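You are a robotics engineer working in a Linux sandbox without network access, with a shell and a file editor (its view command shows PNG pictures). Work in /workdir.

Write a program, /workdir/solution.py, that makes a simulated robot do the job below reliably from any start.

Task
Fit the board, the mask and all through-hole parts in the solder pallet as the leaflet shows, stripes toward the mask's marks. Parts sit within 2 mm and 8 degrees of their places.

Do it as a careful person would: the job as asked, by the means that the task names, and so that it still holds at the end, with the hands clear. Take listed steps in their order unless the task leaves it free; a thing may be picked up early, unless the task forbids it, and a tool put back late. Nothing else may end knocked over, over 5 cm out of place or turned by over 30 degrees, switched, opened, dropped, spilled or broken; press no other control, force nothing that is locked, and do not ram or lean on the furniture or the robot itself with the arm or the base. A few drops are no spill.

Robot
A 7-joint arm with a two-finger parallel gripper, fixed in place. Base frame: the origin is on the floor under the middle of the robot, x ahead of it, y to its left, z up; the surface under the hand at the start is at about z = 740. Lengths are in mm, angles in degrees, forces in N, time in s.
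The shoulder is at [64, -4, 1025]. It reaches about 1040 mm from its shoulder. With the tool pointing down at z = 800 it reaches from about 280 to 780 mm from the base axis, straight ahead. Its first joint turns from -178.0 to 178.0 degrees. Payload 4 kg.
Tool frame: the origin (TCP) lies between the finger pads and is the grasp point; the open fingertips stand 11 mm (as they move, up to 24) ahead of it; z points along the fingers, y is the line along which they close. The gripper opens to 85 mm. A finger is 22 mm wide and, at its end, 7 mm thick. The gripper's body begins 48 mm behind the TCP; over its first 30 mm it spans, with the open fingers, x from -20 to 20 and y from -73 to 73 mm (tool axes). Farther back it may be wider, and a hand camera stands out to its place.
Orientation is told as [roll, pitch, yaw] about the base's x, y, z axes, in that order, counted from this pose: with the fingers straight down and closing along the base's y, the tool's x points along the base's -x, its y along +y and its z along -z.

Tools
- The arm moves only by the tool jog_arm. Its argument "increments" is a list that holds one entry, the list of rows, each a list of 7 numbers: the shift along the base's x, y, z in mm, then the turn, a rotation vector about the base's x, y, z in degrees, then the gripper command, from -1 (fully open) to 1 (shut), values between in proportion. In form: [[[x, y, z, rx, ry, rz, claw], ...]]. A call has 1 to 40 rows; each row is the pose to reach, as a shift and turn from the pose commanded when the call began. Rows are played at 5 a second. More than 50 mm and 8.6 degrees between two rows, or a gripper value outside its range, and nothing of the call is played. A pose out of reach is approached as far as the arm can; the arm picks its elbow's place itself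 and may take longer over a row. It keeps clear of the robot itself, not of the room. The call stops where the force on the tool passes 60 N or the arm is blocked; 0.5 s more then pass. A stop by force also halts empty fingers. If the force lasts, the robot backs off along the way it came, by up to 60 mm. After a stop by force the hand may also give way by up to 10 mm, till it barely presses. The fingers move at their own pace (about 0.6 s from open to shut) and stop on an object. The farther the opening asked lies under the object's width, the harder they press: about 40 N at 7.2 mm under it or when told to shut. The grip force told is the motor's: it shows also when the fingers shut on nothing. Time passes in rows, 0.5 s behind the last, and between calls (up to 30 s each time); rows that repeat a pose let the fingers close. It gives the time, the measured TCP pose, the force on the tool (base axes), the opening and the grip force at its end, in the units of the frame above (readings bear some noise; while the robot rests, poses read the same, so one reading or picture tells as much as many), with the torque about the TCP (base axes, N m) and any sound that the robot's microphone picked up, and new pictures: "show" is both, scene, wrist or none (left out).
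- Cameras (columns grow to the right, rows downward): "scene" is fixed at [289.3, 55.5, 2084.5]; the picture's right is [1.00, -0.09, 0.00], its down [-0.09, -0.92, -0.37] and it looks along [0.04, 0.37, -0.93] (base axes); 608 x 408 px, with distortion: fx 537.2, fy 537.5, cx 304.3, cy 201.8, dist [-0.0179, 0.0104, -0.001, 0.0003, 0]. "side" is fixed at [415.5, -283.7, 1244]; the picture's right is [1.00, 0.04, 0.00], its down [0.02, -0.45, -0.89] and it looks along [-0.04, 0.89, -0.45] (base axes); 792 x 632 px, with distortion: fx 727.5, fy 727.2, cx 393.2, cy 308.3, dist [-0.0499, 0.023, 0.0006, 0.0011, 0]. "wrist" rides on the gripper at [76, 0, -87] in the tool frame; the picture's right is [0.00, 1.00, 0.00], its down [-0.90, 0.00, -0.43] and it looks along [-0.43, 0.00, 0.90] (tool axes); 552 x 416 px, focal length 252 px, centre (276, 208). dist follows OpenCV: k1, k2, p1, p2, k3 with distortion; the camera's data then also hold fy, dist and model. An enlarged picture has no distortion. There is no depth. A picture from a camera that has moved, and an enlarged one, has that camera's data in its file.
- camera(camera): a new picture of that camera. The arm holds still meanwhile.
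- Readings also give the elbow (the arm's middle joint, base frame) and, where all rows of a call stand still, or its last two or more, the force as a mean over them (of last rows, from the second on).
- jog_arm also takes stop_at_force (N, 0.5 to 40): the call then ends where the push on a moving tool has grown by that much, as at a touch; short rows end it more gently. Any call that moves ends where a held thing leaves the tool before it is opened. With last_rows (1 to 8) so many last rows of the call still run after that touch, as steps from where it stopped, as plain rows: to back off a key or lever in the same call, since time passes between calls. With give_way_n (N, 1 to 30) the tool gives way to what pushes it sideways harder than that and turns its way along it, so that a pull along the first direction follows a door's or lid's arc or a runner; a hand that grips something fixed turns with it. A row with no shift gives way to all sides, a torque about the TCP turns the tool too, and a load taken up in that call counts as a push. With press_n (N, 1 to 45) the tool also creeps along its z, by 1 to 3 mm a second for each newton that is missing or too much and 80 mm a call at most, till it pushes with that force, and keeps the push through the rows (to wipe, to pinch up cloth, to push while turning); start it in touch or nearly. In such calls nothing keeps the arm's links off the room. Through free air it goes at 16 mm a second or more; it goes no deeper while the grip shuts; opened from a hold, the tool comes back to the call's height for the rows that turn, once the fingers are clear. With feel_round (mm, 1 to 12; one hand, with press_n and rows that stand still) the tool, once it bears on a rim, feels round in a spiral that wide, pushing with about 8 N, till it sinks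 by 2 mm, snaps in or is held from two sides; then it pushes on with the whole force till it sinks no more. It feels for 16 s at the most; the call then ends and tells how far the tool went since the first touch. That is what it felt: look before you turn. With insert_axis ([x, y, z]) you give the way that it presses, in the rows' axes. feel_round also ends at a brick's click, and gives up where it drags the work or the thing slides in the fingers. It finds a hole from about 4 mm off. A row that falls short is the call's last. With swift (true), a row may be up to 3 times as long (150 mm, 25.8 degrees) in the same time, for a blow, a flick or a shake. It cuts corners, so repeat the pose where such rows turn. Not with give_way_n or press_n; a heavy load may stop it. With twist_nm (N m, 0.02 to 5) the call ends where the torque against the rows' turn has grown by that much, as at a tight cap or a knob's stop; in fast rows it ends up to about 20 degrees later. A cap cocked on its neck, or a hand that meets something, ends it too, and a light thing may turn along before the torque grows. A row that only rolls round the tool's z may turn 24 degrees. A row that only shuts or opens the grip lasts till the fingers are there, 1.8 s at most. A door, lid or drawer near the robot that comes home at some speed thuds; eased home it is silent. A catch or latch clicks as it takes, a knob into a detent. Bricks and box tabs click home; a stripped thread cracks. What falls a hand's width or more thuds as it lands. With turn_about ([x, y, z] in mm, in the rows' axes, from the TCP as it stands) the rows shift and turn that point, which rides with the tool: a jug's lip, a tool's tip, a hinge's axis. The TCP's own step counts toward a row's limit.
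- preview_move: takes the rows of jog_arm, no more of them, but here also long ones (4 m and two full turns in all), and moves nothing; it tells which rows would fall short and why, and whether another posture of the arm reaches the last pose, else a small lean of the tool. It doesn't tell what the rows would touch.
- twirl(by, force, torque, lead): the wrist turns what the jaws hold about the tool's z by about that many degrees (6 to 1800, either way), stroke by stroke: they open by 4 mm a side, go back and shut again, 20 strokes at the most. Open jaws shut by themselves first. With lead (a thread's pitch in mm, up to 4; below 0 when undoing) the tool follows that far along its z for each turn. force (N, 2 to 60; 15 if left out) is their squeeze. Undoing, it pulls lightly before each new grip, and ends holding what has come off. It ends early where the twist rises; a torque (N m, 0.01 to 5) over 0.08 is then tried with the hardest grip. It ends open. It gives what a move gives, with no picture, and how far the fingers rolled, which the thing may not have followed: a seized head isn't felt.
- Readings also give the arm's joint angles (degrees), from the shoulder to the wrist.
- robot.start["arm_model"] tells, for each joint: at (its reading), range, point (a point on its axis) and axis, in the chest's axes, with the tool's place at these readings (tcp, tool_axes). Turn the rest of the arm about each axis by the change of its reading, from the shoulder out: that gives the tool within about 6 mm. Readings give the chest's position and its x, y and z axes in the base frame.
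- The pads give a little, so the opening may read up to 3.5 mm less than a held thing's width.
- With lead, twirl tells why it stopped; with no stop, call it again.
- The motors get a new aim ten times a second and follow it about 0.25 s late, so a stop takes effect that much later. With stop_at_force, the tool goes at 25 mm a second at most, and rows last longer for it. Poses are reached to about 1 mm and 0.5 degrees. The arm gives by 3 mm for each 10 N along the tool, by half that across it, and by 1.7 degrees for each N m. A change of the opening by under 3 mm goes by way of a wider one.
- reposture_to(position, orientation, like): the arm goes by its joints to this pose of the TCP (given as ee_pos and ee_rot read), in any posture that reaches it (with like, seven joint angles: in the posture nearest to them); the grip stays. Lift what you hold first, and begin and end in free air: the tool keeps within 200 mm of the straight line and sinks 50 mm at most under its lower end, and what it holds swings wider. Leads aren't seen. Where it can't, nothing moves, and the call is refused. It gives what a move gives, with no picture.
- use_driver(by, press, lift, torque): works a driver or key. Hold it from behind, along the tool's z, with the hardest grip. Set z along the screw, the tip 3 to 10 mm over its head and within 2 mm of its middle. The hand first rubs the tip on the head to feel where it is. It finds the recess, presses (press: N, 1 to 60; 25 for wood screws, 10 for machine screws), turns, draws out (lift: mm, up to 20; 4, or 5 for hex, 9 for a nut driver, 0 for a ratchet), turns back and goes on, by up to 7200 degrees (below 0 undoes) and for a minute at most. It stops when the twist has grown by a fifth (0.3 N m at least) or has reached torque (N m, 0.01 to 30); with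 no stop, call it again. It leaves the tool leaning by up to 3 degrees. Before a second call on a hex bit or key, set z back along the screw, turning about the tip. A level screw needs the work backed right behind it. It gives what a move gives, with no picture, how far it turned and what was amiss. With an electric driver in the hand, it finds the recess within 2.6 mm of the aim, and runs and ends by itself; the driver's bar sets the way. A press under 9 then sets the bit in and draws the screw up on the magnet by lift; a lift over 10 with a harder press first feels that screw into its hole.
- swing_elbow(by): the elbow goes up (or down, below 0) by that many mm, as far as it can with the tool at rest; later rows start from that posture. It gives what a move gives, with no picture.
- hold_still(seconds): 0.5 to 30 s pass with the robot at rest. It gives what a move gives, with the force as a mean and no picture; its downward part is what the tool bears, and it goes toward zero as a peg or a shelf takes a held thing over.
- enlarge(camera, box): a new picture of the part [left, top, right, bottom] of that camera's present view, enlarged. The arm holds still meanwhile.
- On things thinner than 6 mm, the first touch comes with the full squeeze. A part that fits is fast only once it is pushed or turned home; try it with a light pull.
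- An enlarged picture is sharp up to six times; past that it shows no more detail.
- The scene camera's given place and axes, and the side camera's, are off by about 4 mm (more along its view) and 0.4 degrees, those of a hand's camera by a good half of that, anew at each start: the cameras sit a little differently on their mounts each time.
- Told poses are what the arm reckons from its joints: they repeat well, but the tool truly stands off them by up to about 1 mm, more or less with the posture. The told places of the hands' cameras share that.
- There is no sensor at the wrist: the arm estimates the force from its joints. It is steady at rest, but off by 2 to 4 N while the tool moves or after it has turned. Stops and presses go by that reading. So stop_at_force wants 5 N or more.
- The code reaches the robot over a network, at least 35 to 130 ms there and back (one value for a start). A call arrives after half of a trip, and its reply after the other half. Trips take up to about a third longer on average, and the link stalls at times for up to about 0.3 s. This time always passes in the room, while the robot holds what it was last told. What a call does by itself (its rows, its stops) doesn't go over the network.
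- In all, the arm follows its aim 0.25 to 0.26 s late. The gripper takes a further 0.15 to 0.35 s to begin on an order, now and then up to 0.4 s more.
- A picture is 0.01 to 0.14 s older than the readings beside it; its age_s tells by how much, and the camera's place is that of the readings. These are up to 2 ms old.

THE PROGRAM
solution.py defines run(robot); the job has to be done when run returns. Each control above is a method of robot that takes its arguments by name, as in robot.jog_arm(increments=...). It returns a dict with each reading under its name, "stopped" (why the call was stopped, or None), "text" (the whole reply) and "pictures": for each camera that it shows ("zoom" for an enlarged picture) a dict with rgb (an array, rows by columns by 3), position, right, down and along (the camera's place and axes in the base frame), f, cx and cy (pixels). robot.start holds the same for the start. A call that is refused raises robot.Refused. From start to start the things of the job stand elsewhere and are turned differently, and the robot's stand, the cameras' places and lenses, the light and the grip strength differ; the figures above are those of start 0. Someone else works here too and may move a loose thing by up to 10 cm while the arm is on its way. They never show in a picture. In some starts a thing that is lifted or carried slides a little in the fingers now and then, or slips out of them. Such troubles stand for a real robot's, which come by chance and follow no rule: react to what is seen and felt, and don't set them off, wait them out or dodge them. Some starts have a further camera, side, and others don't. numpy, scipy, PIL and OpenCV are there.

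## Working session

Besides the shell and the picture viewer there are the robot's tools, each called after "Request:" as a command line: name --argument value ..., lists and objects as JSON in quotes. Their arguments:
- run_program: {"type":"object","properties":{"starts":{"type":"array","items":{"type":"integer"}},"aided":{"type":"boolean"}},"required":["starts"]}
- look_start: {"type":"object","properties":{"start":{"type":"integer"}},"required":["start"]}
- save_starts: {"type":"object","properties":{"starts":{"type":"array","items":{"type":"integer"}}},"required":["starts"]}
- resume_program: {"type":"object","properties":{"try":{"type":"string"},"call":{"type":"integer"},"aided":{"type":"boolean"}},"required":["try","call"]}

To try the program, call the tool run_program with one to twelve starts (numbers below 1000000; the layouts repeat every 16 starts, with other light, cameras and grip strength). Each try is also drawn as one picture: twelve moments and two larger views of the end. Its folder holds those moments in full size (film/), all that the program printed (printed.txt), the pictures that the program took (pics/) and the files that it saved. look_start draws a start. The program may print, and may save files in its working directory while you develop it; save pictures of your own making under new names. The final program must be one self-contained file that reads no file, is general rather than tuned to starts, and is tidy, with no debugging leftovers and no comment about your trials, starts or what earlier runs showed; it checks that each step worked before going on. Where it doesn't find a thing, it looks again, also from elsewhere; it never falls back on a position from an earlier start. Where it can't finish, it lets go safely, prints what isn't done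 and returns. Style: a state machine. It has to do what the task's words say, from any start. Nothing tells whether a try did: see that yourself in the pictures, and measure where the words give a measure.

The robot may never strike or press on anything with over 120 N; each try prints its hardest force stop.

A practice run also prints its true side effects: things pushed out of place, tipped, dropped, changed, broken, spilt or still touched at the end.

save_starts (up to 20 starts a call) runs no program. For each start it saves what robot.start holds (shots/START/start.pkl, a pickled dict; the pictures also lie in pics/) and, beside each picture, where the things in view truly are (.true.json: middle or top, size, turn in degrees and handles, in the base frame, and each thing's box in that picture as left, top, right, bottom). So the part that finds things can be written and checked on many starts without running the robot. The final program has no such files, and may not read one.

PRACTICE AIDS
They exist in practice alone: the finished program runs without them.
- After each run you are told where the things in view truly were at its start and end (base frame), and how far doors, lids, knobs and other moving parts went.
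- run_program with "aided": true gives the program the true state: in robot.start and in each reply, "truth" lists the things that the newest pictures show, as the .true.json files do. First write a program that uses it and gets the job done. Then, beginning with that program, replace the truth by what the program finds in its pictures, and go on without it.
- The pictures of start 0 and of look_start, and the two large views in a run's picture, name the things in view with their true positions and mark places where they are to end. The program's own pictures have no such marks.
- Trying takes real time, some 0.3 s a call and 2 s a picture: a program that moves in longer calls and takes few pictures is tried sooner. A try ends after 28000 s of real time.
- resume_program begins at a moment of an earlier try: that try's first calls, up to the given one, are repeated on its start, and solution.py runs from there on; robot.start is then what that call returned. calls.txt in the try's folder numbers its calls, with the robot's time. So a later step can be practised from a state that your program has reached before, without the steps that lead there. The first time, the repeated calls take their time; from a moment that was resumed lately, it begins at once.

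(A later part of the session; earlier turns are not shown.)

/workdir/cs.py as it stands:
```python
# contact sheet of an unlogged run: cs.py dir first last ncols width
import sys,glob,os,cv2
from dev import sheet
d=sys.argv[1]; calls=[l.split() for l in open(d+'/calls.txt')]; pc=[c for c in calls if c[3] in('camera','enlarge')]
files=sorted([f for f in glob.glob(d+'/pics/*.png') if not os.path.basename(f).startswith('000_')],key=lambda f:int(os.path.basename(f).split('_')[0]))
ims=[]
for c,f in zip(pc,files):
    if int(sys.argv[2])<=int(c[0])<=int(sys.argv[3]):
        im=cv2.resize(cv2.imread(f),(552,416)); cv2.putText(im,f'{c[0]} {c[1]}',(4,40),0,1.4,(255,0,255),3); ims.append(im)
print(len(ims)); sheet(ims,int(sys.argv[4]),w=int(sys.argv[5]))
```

View /workdir/v/fin_all.png

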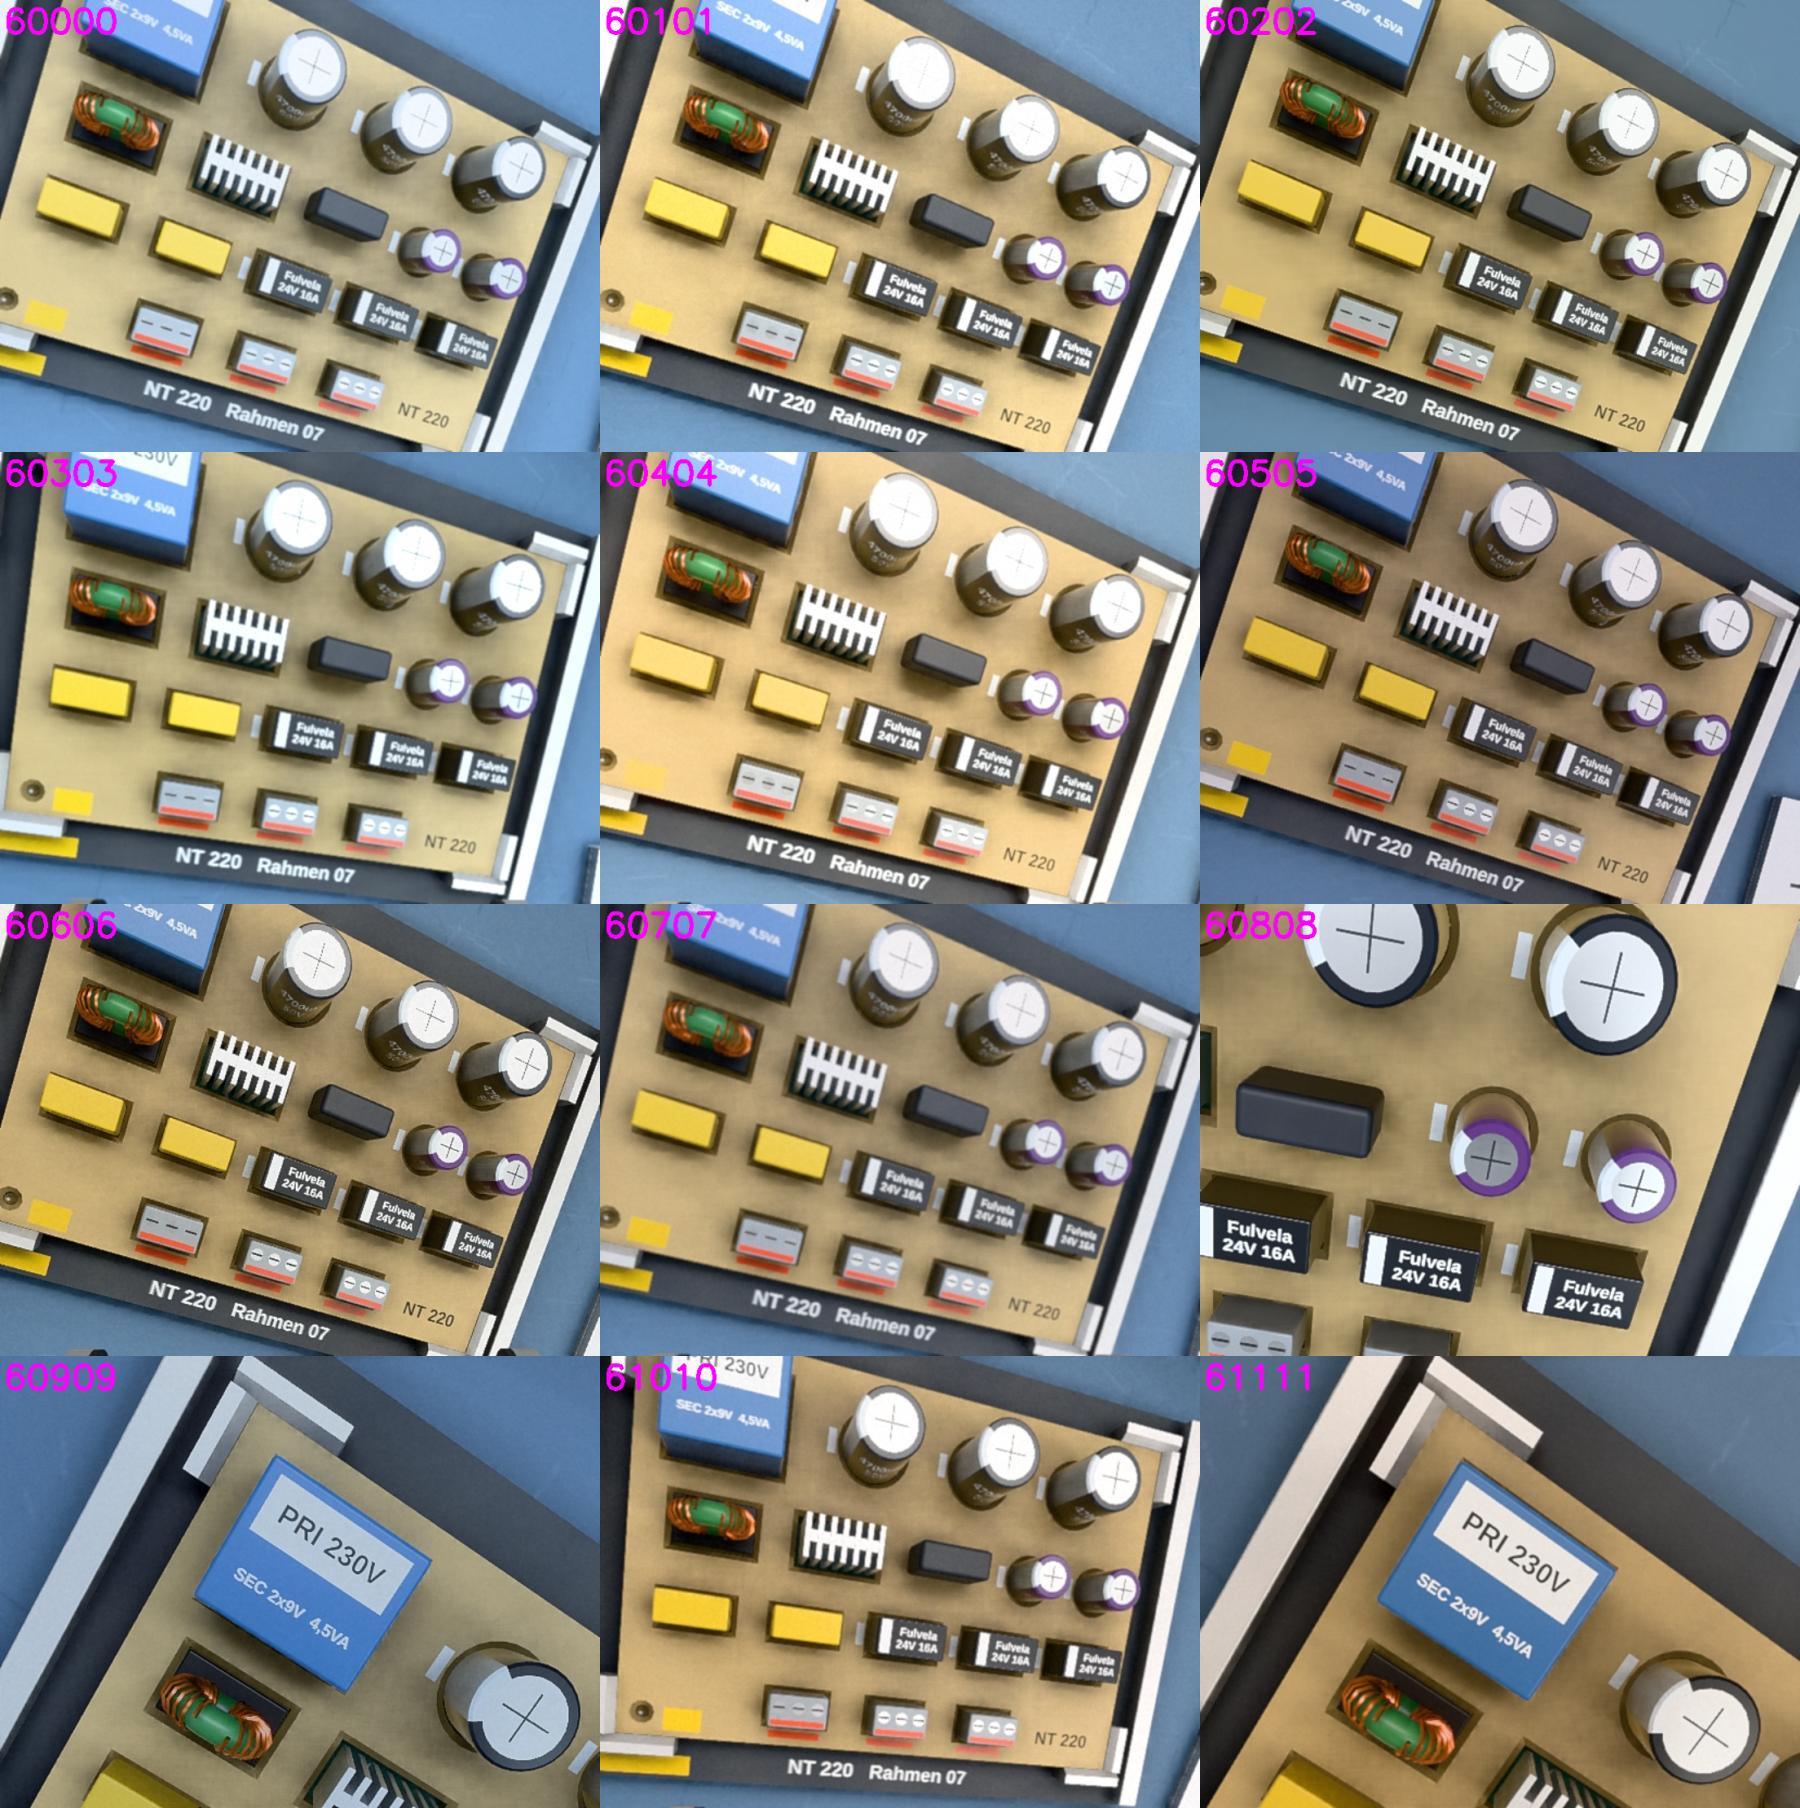

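```bash
cd /workdir && python3 cs.py runs/032_start60909 338 363 5 360; cp v/a.png v/e1.png; python3 cs.py runs/032_start61111 354 379 5 360; cp v/a.png v/e2.png; python3 cs.py runs/032_start60808 375 556 10 200; cp v/a.png v/e3.png
```

```text
13
13
84
```

View /workdir/v/e1.png

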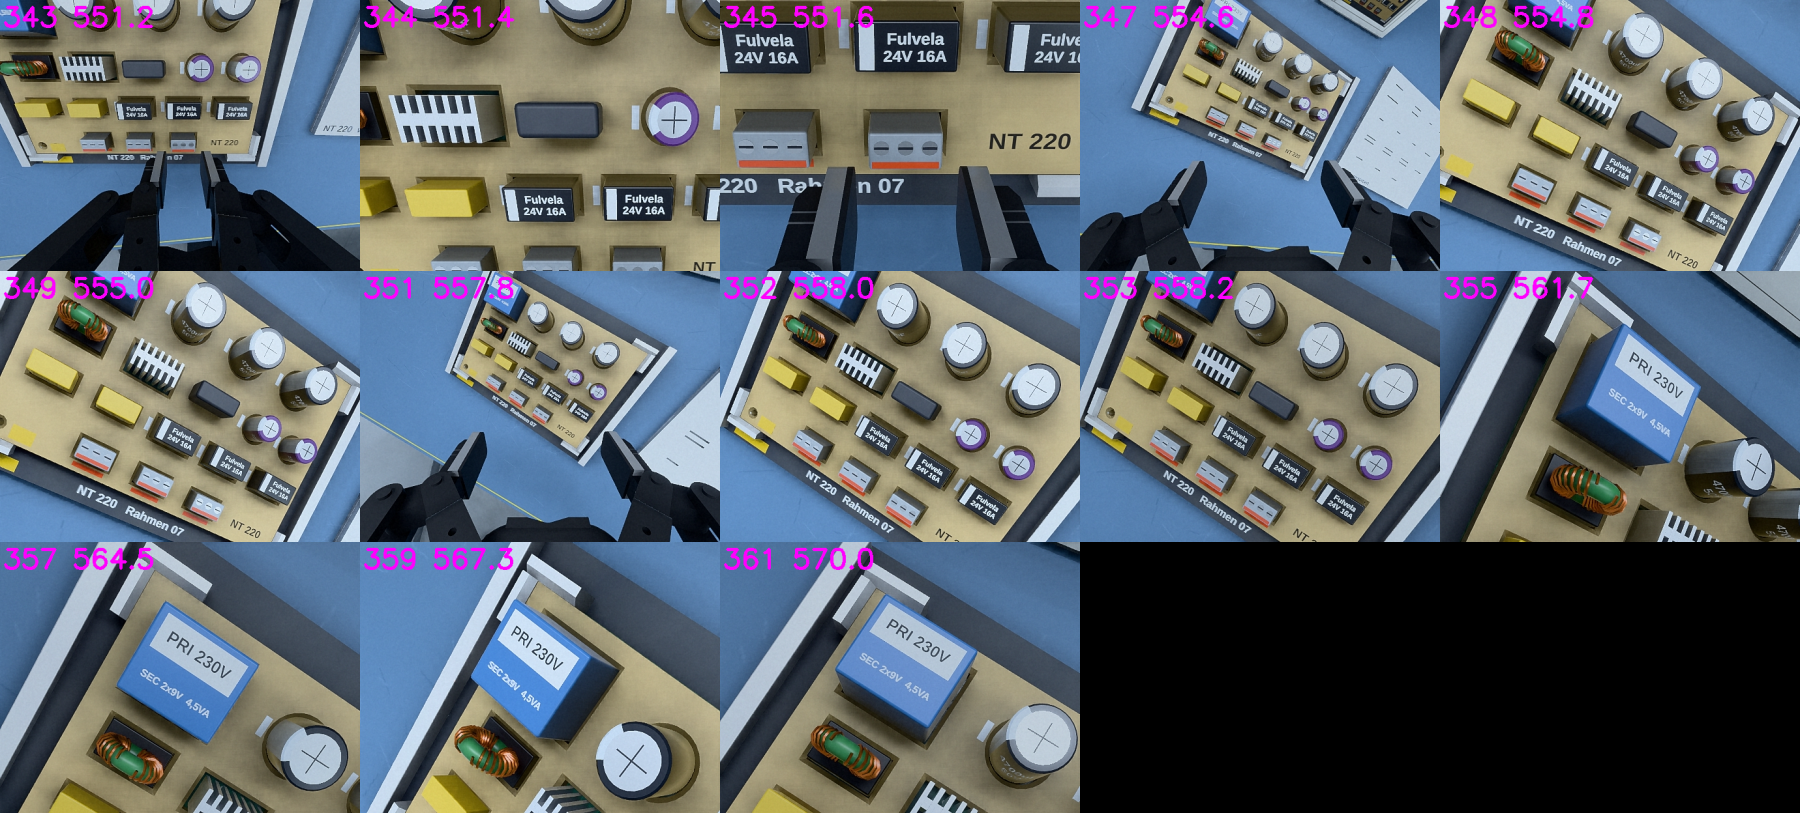

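View /workdir/v/e2.png

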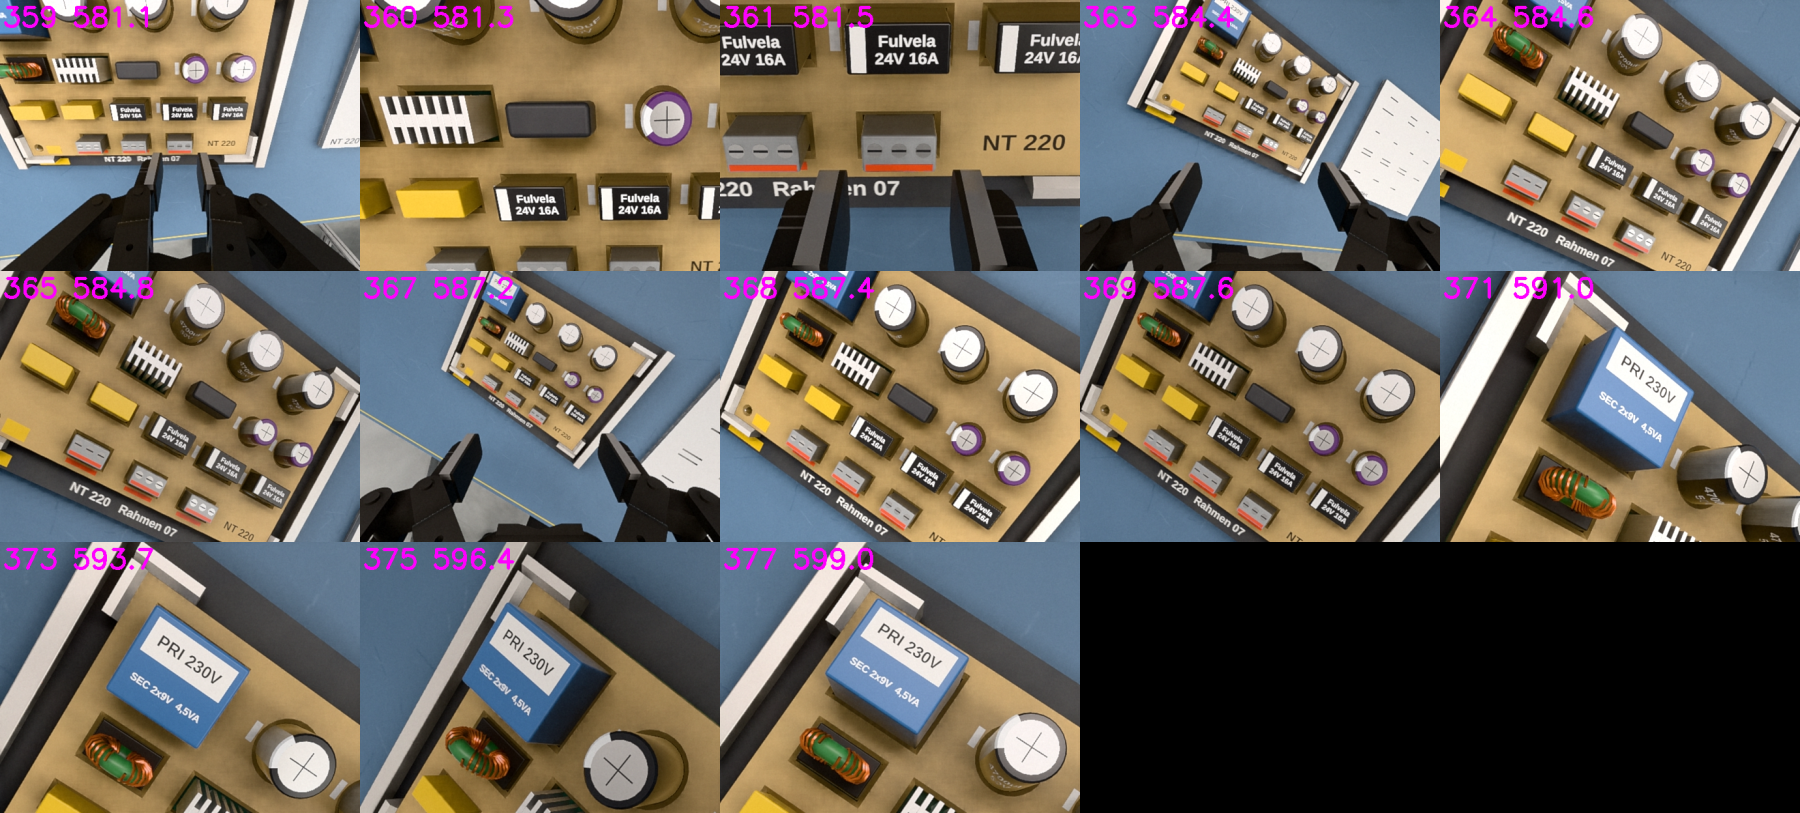

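View /workdir/v/e3.png

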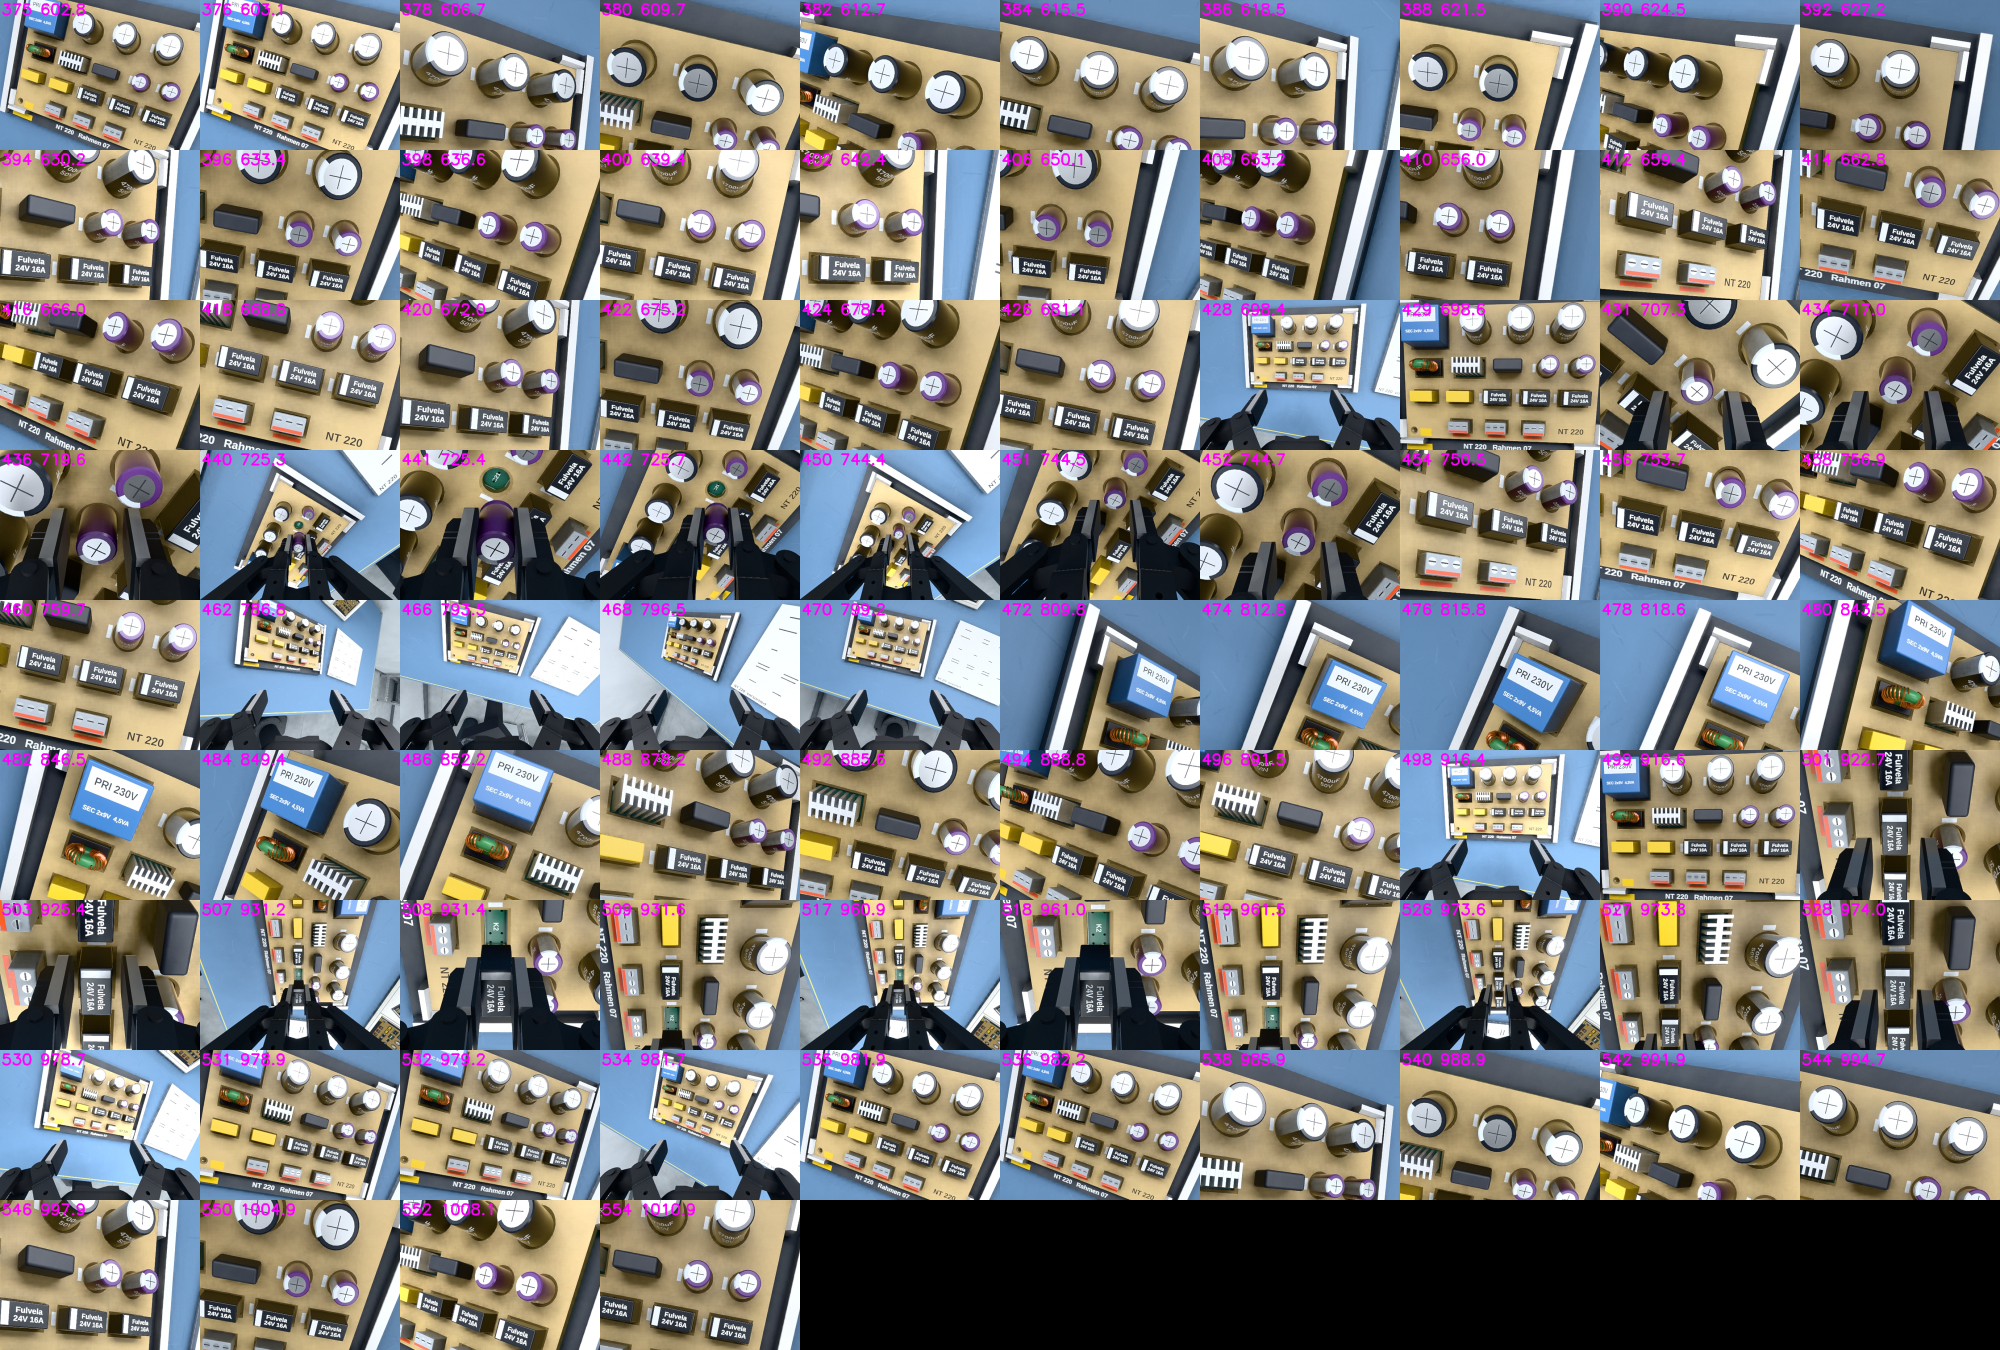

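```bash
cd /workdir && cat un.py; cat rp2.py | head -60; wc -l src/*; cat src/f_*.py | head -420
```

```text
from dev import *
class Un:
    def __init__(s,d):
        s.d=d; calls=[l.split() for l in open(d+'/calls.txt')]; pc=[int(c[0]) for c in calls if c[3] in('camera','enlarge')]
        files=sorted([f for f in glob.glob(d+'/pics/*.png') if not os.path.basename(f).startswith('000_')],key=lambda f:int(os.path.basename(f).split('_')[0]))
        s.files=dict(zip(pc,files)); s.he=np.eye(4)
        s.mount=np.eye(4); s.mount[:3,3]=(76,0,-87); s.mount[:3,:3]=Rotation.from_matrix(np.array([[0,1,0],[-.9,0,-.43],[-.43,0,.9]]).T).as_matrix()
    def pic(s,n):
        p=json.load(open(s.files[n][:-3]+'json')); p['rgb']=np.array(Image.open(s.files[n]).convert('RGB')); return p
    def view(s,n,w=85):
        p=s.pic(n); t=camera_pose(p)@inverse(s.mount); v=View(p,camera_pose(p)@s.he,[(hand_shape(w+1),t)]); v.tool=t; return v
import sys,glob
from dev import Run
src=''.join(open(f).read() for f in sorted(glob.glob('/workdir/src/[a-z]_*.py')))
src=src.replace("""/ expected.sum()
    return at, share""","""/ expected.sum()
    ok=(weight > 0) & (abs(offset - jacobian @ step) < slack); lean=expected[:,None]*(jacobian[:,:3]@at[:3,:2])**2
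    _G['ax']=f'AX {lean[ok].sum(0)/lean.sum(0)} {lean.sum(0)} {sys._getframe(2).f_code.co_name}'
    return at, share""").replace("if name == 'fit': extra = 'd ' + _S(inverse(a[2]) @ r[0]);","if name == 'fit': extra = _G.get('ax','');")
exec(src)
class Fake:
    class Refused(Exception): pass
    def __init__(s,r,last): s.r=r; s.n=0; s.start=r.reply(0); s.last=last
    def __getattr__(s,k):
        def f(**kw):
            s.n+=1
            if s.n>s.last: raise SystemExit
            assert s.r.rec[s.n][0]==k,(s.n,k)
            x=s.r.reply(s.n)
            if isinstance(x,str): raise s.Refused(x)
            return x
        return f
run(Fake(Run(sys.argv[1]),int(sys.argv[2])),f'v/rp_{sys.argv[1]}.txt')
   106 src/a_geometry.py
   379 src/b_shapes.py
   459 src/c_vision.py
   255 src/d_arm.py
   166 src/e_grips.py
   376 src/f_bench.py
   268 src/g_job.py
   122 src/z_dev.py
  2131 total


# ---------------------------------------------------------------- where the things are

# For fit: how free a pose is to change, how far off edges are sought in each round, and the share that must match.
FLAT, LEVEL, LOOSE = (3, 3, 0.1, 0.03, 0.03, 3), (3, 3, 3, 0.01, 0.01, 3), (3, 3, 3, 2, 2, 3)
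COARSE, FINE = (5, 3, 2, 1.3, 0.9, 0.7), (1.8, 1.2, 0.8, 0.6)
MATCH = 0.5


@dataclass(eq=False)
class Thing:
    """seat is its place in the pallet's frame and slot that in the tray's; it was seen first at
    first_at, and last at at, which is None while it is in the hand.
    """
    name: str
    shape: Shape
    seat: np.ndarray = None
    slot: np.ndarray = None
    first_at: np.ndarray = None
    at: np.ndarray = None
    fitted: bool = False
    in_tray: bool = False

    @property
    def middle(self):
        return apply(self.at, self.shape.middle)

    @property
    def is_part(self):
        return self.slot is not None


def farthest_shift(shape, a, b):
    corners = shape.middle + lattice(*[(-0.5, 0.5)] * 3) * shape.size
    return norm(apply(a, corners) - apply(b, corners)).max()


class Bench:
    """Finds the things and keeps track of them."""

    def __init__(self, arm):
        self.arm = arm
        floor = PALLET_TOP + BOARD_TOP
        self.pallet = Thing("pallet", PLATES["pallet"], np.eye(4), fitted=True)
        self.board = Thing("board", PLATES["board"], pose(PALLET_TOP * Z))
        self.mask = Thing("mask", PLATES["mask"], pose(floor * Z))
        self.tray = Thing("tray", PLATES["tray"])
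        self.parts = [Thing(kind, PARTS[kind], pose((*window, floor)), pose((*slot, TRAY_TOP)), in_tray=True)
                      for kind, slot, window in LEAFLET]
        self.plates = [self.pallet, self.board, self.mask, self.tray]
        self.things = self.plates + self.parts
        self.fence = np.zeros((0, 3))
        self.calibrated = False

    def besides(self, *left_out):
        return [(t.shape, t.at) for t in self.things if t.at is not None and t not in left_out]

    def riders(self, plate):
        """All that moves with a plate, itself included, each with its pose in the plate's frame."""
        if plate.fitted:
            return {thing: inverse(plate.seat) @ thing.seat for thing in self.things if thing.fitted}
        return {plate: np.eye(4), **{part: part.slot for part in self.parts if part.in_tray and plate is self.tray}}

    def surroundings(self, plate, at):
        """All the other things, as they stand if the plate has this pose."""
        riders = self.riders(plate)
        return self.besides(*riders) + [(t.shape, at @ place) for t, place in riders.items() if t is not plate]

    def height_known(self, plate):
        return plate.fitted and self.calibrated

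    def plan_of(self, plate):
        """How a plate looks from above as it is loaded now; the fitted mask's windows show the board."""
        return [(x + place[0, 3], y + place[1, 3], *form,
                 GREEN if colour == BENCH and thing is self.mask and thing.fitted else colour)
                for thing, place in self.riders(plate).items() for x, y, *form, colour in thing.shape.plan]

    def note(self, plate, at):
        """Takes a plate's new pose, and with it that of all that sits with it."""
        if plate.first_at is None:
            plate.first_at = at
        for thing, place in self.riders(plate).items():
            thing.at = at @ place

    def free_spot(self, thing):
        """A bare spot where the board lay, with its y axis pointing away from the robot."""
        spots = apply(levelled(self.board.first_at, BENCH_HEIGHT), lattice(spread(80, 20), spread(40, 20), [0]))
        room = np.min([shape.distance(apply(inverse(at), spots)) for shape, at in self.besides(thing)], 0)
        spot = spots[(np.minimum(room, 90) - norm(spots - SHOULDER) / 3).argmax()]
        return pose(spot, (bearing(spot - SHOULDER) - 90) * Z)

    def berths(self, thing):
        """A thing's own place, then places to stand or lay it so as to grip it anew."""
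        shape, sunk = thing.shape, MASK_TOP * thing.is_part
        yield Berth(self.pallet, thing.seat, sunk, 0)
        if not thing.is_part:
            return
        spot = self.free_spot(thing)
        if len(shape.pins) == 4:
            for yaw in range(0, 360, 45):
                yield Berth(None, spot @ pose(PIN * Z, yaw * Z), 0, 1)
        else:
            yield Berth(self.pallet, thing.seat @ pose(turn=180 * Z), sunk, 1)
            for yaw in (0, 180):
                yield Berth(self.tray, thing.slot @ pose(turn=yaw * Z), 0, 1.1)
        for yaw in range(30, 360 * shape.round, 30):
            yield Berth(self.pallet, thing.seat @ pose(PIN * Z, yaw * Z), sunk, 1.5)
        outward = heading(bearing(thing.middle - SHOULDER))
        upmost = pose(turn=-bearing((Z + 0.1 * outward) @ thing.at[:3, :3]) * shape.round * Z)
        for yaw, spin in product((-90, 90, -120, -60, 60, 120), range(0, 360, 90)):
            poses = [pose(turn=yaw * Z) @ pose(turn=tilt * X) @ pose(turn=spin * Z) @ upmost @ pose(-shape.middle)
                     for tilt in range(90, 106, 2)]
            heights = [-apply(lying, shape.spots[:, :3])[:, 2].min() for lying in poses]
            yield Berth(None, spot @ raised(poses[np.argmin(heights)], min(heights)), 0, 3)

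    def fence_off(self, view):
        """Notes the ground behind the pallet that isn't bare bench: the leaflet stands there."""
        xs, ys = spread(450, 10), np.arange(120, 420, 10)
        ground = apply(pose(self.pallet.at[:3, 3], (bearing(self.pallet.middle) - 90) * Z), lattice(xs, ys, [0]))
        seen = vivid(view.colours(ground))
        bare = norm(seen - vivid(toned(BENCH))) < 0.35
        taken = view.shows(ground) & (norm(seen - np.median(seen[bare] if bare.any() else seen, 0)) > 0.2)
        for shape, at in self.besides():
            taken &= shape.distance(apply(inverse(at), ground)) > 35
        taken = cv2.morphologyEx(taken.reshape(len(xs), len(ys)).astype(np.uint8), cv2.MORPH_OPEN, disc(1))
        self.fence = ground[taken.ravel() > 0]

    def spot(self, plate, view):
        around = np.r_[self.centre_of(view), BENCH_HEIGHT]
        at, score = match_plate(view, plate.shape, self.plan_of(plate), around, 650, range(0, 360, 8), 8)
        return at if score > 0.55 else None

    @staticmethod
    def centre_of(view):
        along = view.camera[:3, 2]
        return (view.eye + along * (BENCH_HEIGHT - view.eye[2]) / along[2])[:2]

    def sightings(self, plate):
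        """Rough poses of a plate: the last one known, then those seen with the arm in other places."""
        if plate.at is not None:
            yield plate.at
        for direction in (None, 15, 80, 50):
            if direction is not None:
                self.arm.park(direction)
            for look in (self.arm.overview, self.arm.look):
                at = self.spot(plate, look())
                if at is not None:
                    yield at

    def view_of(self, at, distance=235):
        """A view of a plate at this pose, taken in the arm's usual posture, where its readings are truest."""
        arm, swing = self.arm, wrapped(yaw_of(at) + 90 - bearing(at[:3, 3] - SHOULDER), 180)
        vantage = arm.vantage(at[:3, 3], distance, swing)
        arm.travel(vantage)
        if arm.twisted:
            arm.unwind()
            arm.travel(vantage)
        return arm.look()

    def recognise(self, plate, view, rough, flips=(0, 180)):
        """A plate's pose within a hand's width of a rough one, or None."""
        shape, plan = plate.shape, self.plan_of(plate)
        depth, freedom = (0, FLAT) if self.height_known(plate) else (15, LOOSE)
        options = []
        for flip in flips:
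            at, score = match_plate(view, shape, plan, rough[:3, 3], 130, yaw_of(rough) + flip + spread(45, 5), 4)
            at, score = match_plate(view, shape, plan, at[:3, 3], 10, yaw_of(at) + spread(4, 1), 2)
            others = self.surroundings(plate, at)
            shifts = lattice(spread(9, 1.5), spread(9, 1.5), spread(depth, 2.5)) @ (X, Y, unit(view.eye - at[:3, 3]))
            at = best_poses([view], shape, [at @ pose(turn=yaw * Z) for yaw in spread(3, 0.75)], shifts, others, 1)[0]
            at, share = fit([view], shape, at, freedom, COARSE[2:], others)
            striped = stripe_turned(view, shape, at, others)
            if (striped is None or striped is at) and is_pinned(view, shape, at, others):
                options.append((share + score, share, at))
        _, share, at = max(options, key=lambda option: option[0], default=(0, 0, None))
        return at if share > MATCH else None

    def locate_plate(self, plate):
        for rough in self.sightings(plate):
            for _ in range(3):
                view = self.view_of(rough)
                at = self.recognise(plate, view, rough)
                loose = plate in (self.board, self.mask)
                if at is None or tilt_of(at) > (1 if loose else 3) or loose and abs(at[2, 3] - BENCH_HEIGHT) > 3:
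                    if loose and self.identify(plate, rough[:3, 3]):
                        return True
                    break
                if apart(at, rough)[0] < 30:
                    self.note(plate, self.steadied(plate, view, at))
                    return True
                rough = levelled(at, rough[2, 3])
        return False

    def views_of(self, point, distance, zoom=None):
        """Views of a point from four sides, as far as the arm can get there."""
        arm, views = self.arm, []
        arm.withdraw()
        for lean, sideways in ((20, -32), (-10, 0), (20, 32), (40, 0)):
            tools = [arm.vantage(point, distance, 0, lean + more, sideways) for more in (0, 15, 30, 45)]
            tools = [tool for tool in tools if intrusion(tool, self.fence) == 0 and 330 < stretch(tool) < 700]
            if tools:
                arm.travel(tools[0])
                views.append(arm.look(point, zoom) if zoom else arm.look())
        return views

    def close_views(self, thing, place):
        return self.views_of(place, *((190, 2.8) if thing.is_part else (270, 1.3)))

    def identify(self, thing, place):
        """Takes the pose of a thing that lies anyhow at this place; tells whether it is there."""
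        shape, others = thing.shape, self.besides(thing)
        views = self.close_views(thing, place)
        if len(views) < 2:
            return False
        at, share, merit = find_pose(views, shape, place, others, [] if thing.at is None else [thing.at])
        as_expected = thing.at is not None and apart(at, thing.at)[0] < 2
        if share < MATCH or share + merit < (0.92 if as_expected else 1.05):
            return False
        if thing.at is not None and not (shape.round or shape.stripe):
            at = min(at, at @ pose(turn=180 * Z), key=lambda alike: apart(alike, thing.at)[1])
        striped = stripe_turned(max(views, key=lambda view: unit(view.eye - place) @ at[:3, 2]), shape, at, others)
        thing.at = at if striped is None else striped
        return True

    def search(self, thing):
        """Looks for a thing where it was last seen, then farther and farther afield."""
        others, last = self.besides(thing), (self.pallet if thing.at is None else thing).middle
        rings = [last + 260 * heading(bearing(last - SHOULDER) + angle) for angle in (-90, 90, -30, 30, 180)]
        for centre in (last, self.tray.middle, self.pallet.middle, *rings):
            centre = np.r_[centre[:2], BENCH_HEIGHT]
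            places = centre + lattice(spread(240, 4), spread(240, 4), [8, 16, 24, 32, 42])
            for post in self.fence[::5]:
                places = places[norm((places - post)[:, :2]) > 25]
            votes = np.zeros(len(places))
            for view in self.views_of(centre, 320):
                votes += Clues(view, thing.shape, centre, others).near(places)
            for _ in range(3):
                place = places[votes.argmax()]
                if votes.max() > 0.2 and self.identify(thing, place):
                    return True
                votes[norm((places - place)[:, :2]) < 0.6 * norm(thing.shape.size)] = 0
        return False

    def steadied(self, plate, view, at):
        """The pose fitted again as a level one, unless the plate clearly lies aslant."""
        if tilt_of(at) > 1.5:
            return at
        freedom = FLAT if self.height_known(plate) else LEVEL
        return fit([view], plate.shape, levelled(at), freedom, FINE, self.surroundings(plate, at))[0]

    def calibrate(self):
        """Measures how the wrist camera sits, by looking at the pallet from all round."""
        arm, pallet, sights = self.arm, self.pallet, []
        for swing, lean, sideways in ((0, 0, 0), (100, 0, 0), (40, 20, -25), (-40, 20, 25), (-100, 0, 0)):
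            arm.travel(arm.vantage(pallet.middle, 235, swing, lean, sideways))
            view = arm.look()
            at = self.recognise(pallet, view, pallet.at, (0,))
            if at is None or apart(at, pallet.at)[0] > 20:
                return False
            sights.append((view, at))
        error, at, misfit = mount_error(sights, pallet.shape, levelled(pallet.at, BENCH_HEIGHT))
        if misfit > 1.2:
            return False
        arm.mount_error, self.calibrated = arm.mount_error @ error, True
        self.note(pallet, at)
        return True

    def slid(self, plate, view, at):
        """A plate's pose, or one farther along its x or y that explains the view better: the edges
        that run that way match at both.
        """
        def merit(start):
            others = self.surroundings(plate, start)
            found, share = fit([view], plate.shape, start, FLAT, FINE, others)
            return edges_explained([view], plate.shape, found, share, others)

        slides = np.kron(spread(110, 0.7)[:, None], at[:3, :2].T)
        other = best_poses([view], plate.shape, [at], slides, self.surroundings(plate, at), 1)[0]
        return other if apart(at, other)[0] > 2 and merit(other) > merit(at) else at

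    def track_pallet(self, view):
        """Takes the pallet's pose anew from a view and a closer one; tells whether it was seen."""
        guide = self.mask if self.mask.fitted else self.pallet
        at, share = fit([view], guide.shape, guide.at, FLAT, COARSE[1:], self.besides(guide))
        if share < MATCH:
            at = self.recognise(guide, view, guide.at, (0,))
            if at is None:
                return False
        at = self.slid(guide, view, at)
        views = view, self.arm.look(at[:3, 3], 2)
        others = self.surroundings(guide, at)
        at, share = fit(views, guide.shape, levelled(at, guide.at[2, 3]), FLAT, FINE, others)
        seen = share > MATCH and is_pinned(view, guide.shape, at, others)
        if seen:
            self.note(guide, levelled(at))
        return seen

    def track_tray(self, view):
        """Takes the tray's pose anew from a view; tells whether it was seen."""
        tray = self.tray
        at, share = fit([view], tray.shape, tray.at, FLAT, COARSE[1:], self.besides(tray))
        if share > MATCH:
            self.note(tray, at)
        return share > MATCH

    def confirm(self, thing):
        """Takes the pose of a resting thing anew from where the arm is; tells whether it is still there."""
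        shape, others = thing.shape, self.besides(thing)
        view = self.arm.look(thing.middle if thing.is_part else None)
        shifts = lattice(spread(6, 0.4), spread(6, 0.4), [0])
        starts = [thing.at] + best_poses([view], shape, [thing.at], shifts, others, 1)
        fits = [fit([view], shape, start, (3, 3, 0.1, 0.1, 0.1, 4), reaches, others)
                for start, reaches in zip(starts, (COARSE[1:], FINE))]
        at, share = max(fits, key=lambda result: result[1])
        if share < MATCH or not thing.is_part and self.slid(thing, view, at) is not at:
            return False
        striped = stripe_turned(view, shape, at, others) if tilt_of(at) < 30 else None
        thing.at = at if striped is None else striped
        return True

    def in_hand(self, thing, view, in_doubt):
        """The pose of the held thing. As a rule it can only have sunk between the pads; where that
        doesn't explain the picture, or in doubt, it may also have shifted and turned between them.
        """
        shape, tool, wide = thing.shape, self.arm.tool, view.of_load()
        expected = tool @ self.arm.held
        pivot = apply(expected, shape.handle[0])
        close = self.arm.look(pivot).of_load() if thing.is_part else wide
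        plumb = pose(turn=(bearing(tool[:3, 1]) - 90) * Z)
        sinking, sliding = (0.02, 1, 3, shape.wobble, 0.1, 0.5), (1, 1, 3, shape.wobble, 3, 0.5)

        def best(starts, freedom):
            fits = [fit([close], shape, start, freedom, FINE, axes=plumb) for start in starts]
            return max(((at, share, share + close.likeness(shape, at) - sum(apart(at, expected)) / 150)
                        for at, share in fits), key=lambda result: result[2])

        at, share, merit = best([raised(expected, -sunk) for sunk in range(-4, 12, 2)],
                                sinking if thing.is_part else sliding)
        sunk = pivot[2] - apply(at, shape.handle[0])[2]
        if sunk < 1.2 and not in_doubt:
            at = raised(at, sunk)
        if share < 0.6 or in_doubt:
            angles = spread(40, 4) if thing.is_part else spread(15, 1)
            poses = [turned(expected, angle * tool[:3, 1], pivot) for angle in angles]
            shifts = lattice(spread(9, 0.9), [0], spread(11, 0.9)) @ plumb[:3, :3].T
            other = best([at] + best_poses([wide], shape, poses, shifts, (), 8), sliding)
            if other[1] > MATCH and other[2] > merit + (0.03 if in_doubt else 0.15):
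                at = other[0]
        striped = stripe_turned(close, shape, at) if tilt_of(at) < 45 else None
        return at if striped is None else striped

    def seat_of(self, thing):
        return self.pallet.at @ thing.seat

    def is_seated(self, thing, at):
        seat = self.seat_of(thing)
        if not thing.is_part:
            return farthest_shift(thing.shape, at, seat) < 2.8
        distance, angle = apart(at @ pose(thing.shape.middle), seat @ pose(thing.shape.middle))
        return distance < 1.8 and angle < 5.5

    def sits(self, part, views):
        """Whether a part sits right; where these views leave a doubt, it takes closer ones."""
        return self.shown_seated(part, views) or self.shown_seated(part, self.close_views(part, part.middle))

    def shown_seated(self, part, views):
        """Whether the views show a part down in its window with its stripe the right way."""
        seat, others = self.seat_of(part), self.besides(part)
        starts = seat, raised(seat, PIN), seat @ pose(2 * part.shape.middle, 180 * X)
        fits = [fit(views, part.shape, start, (0.1, 0.1, 3, 0.5, 0.5, 3), FINE, others) for start in starts]
        merits = [edges_explained(views, part.shape, at, share + 0.06 * self.is_seated(part, at), others)
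                  for at, share in fits]
        at, share = fits[np.argmax(merits)]
        striped = [m for m in (stripe_turned(view, part.shape, at, others) for view in views) if m is not None]
        return share > MATCH and any(self.is_seated(part, m) for m in striped)
```

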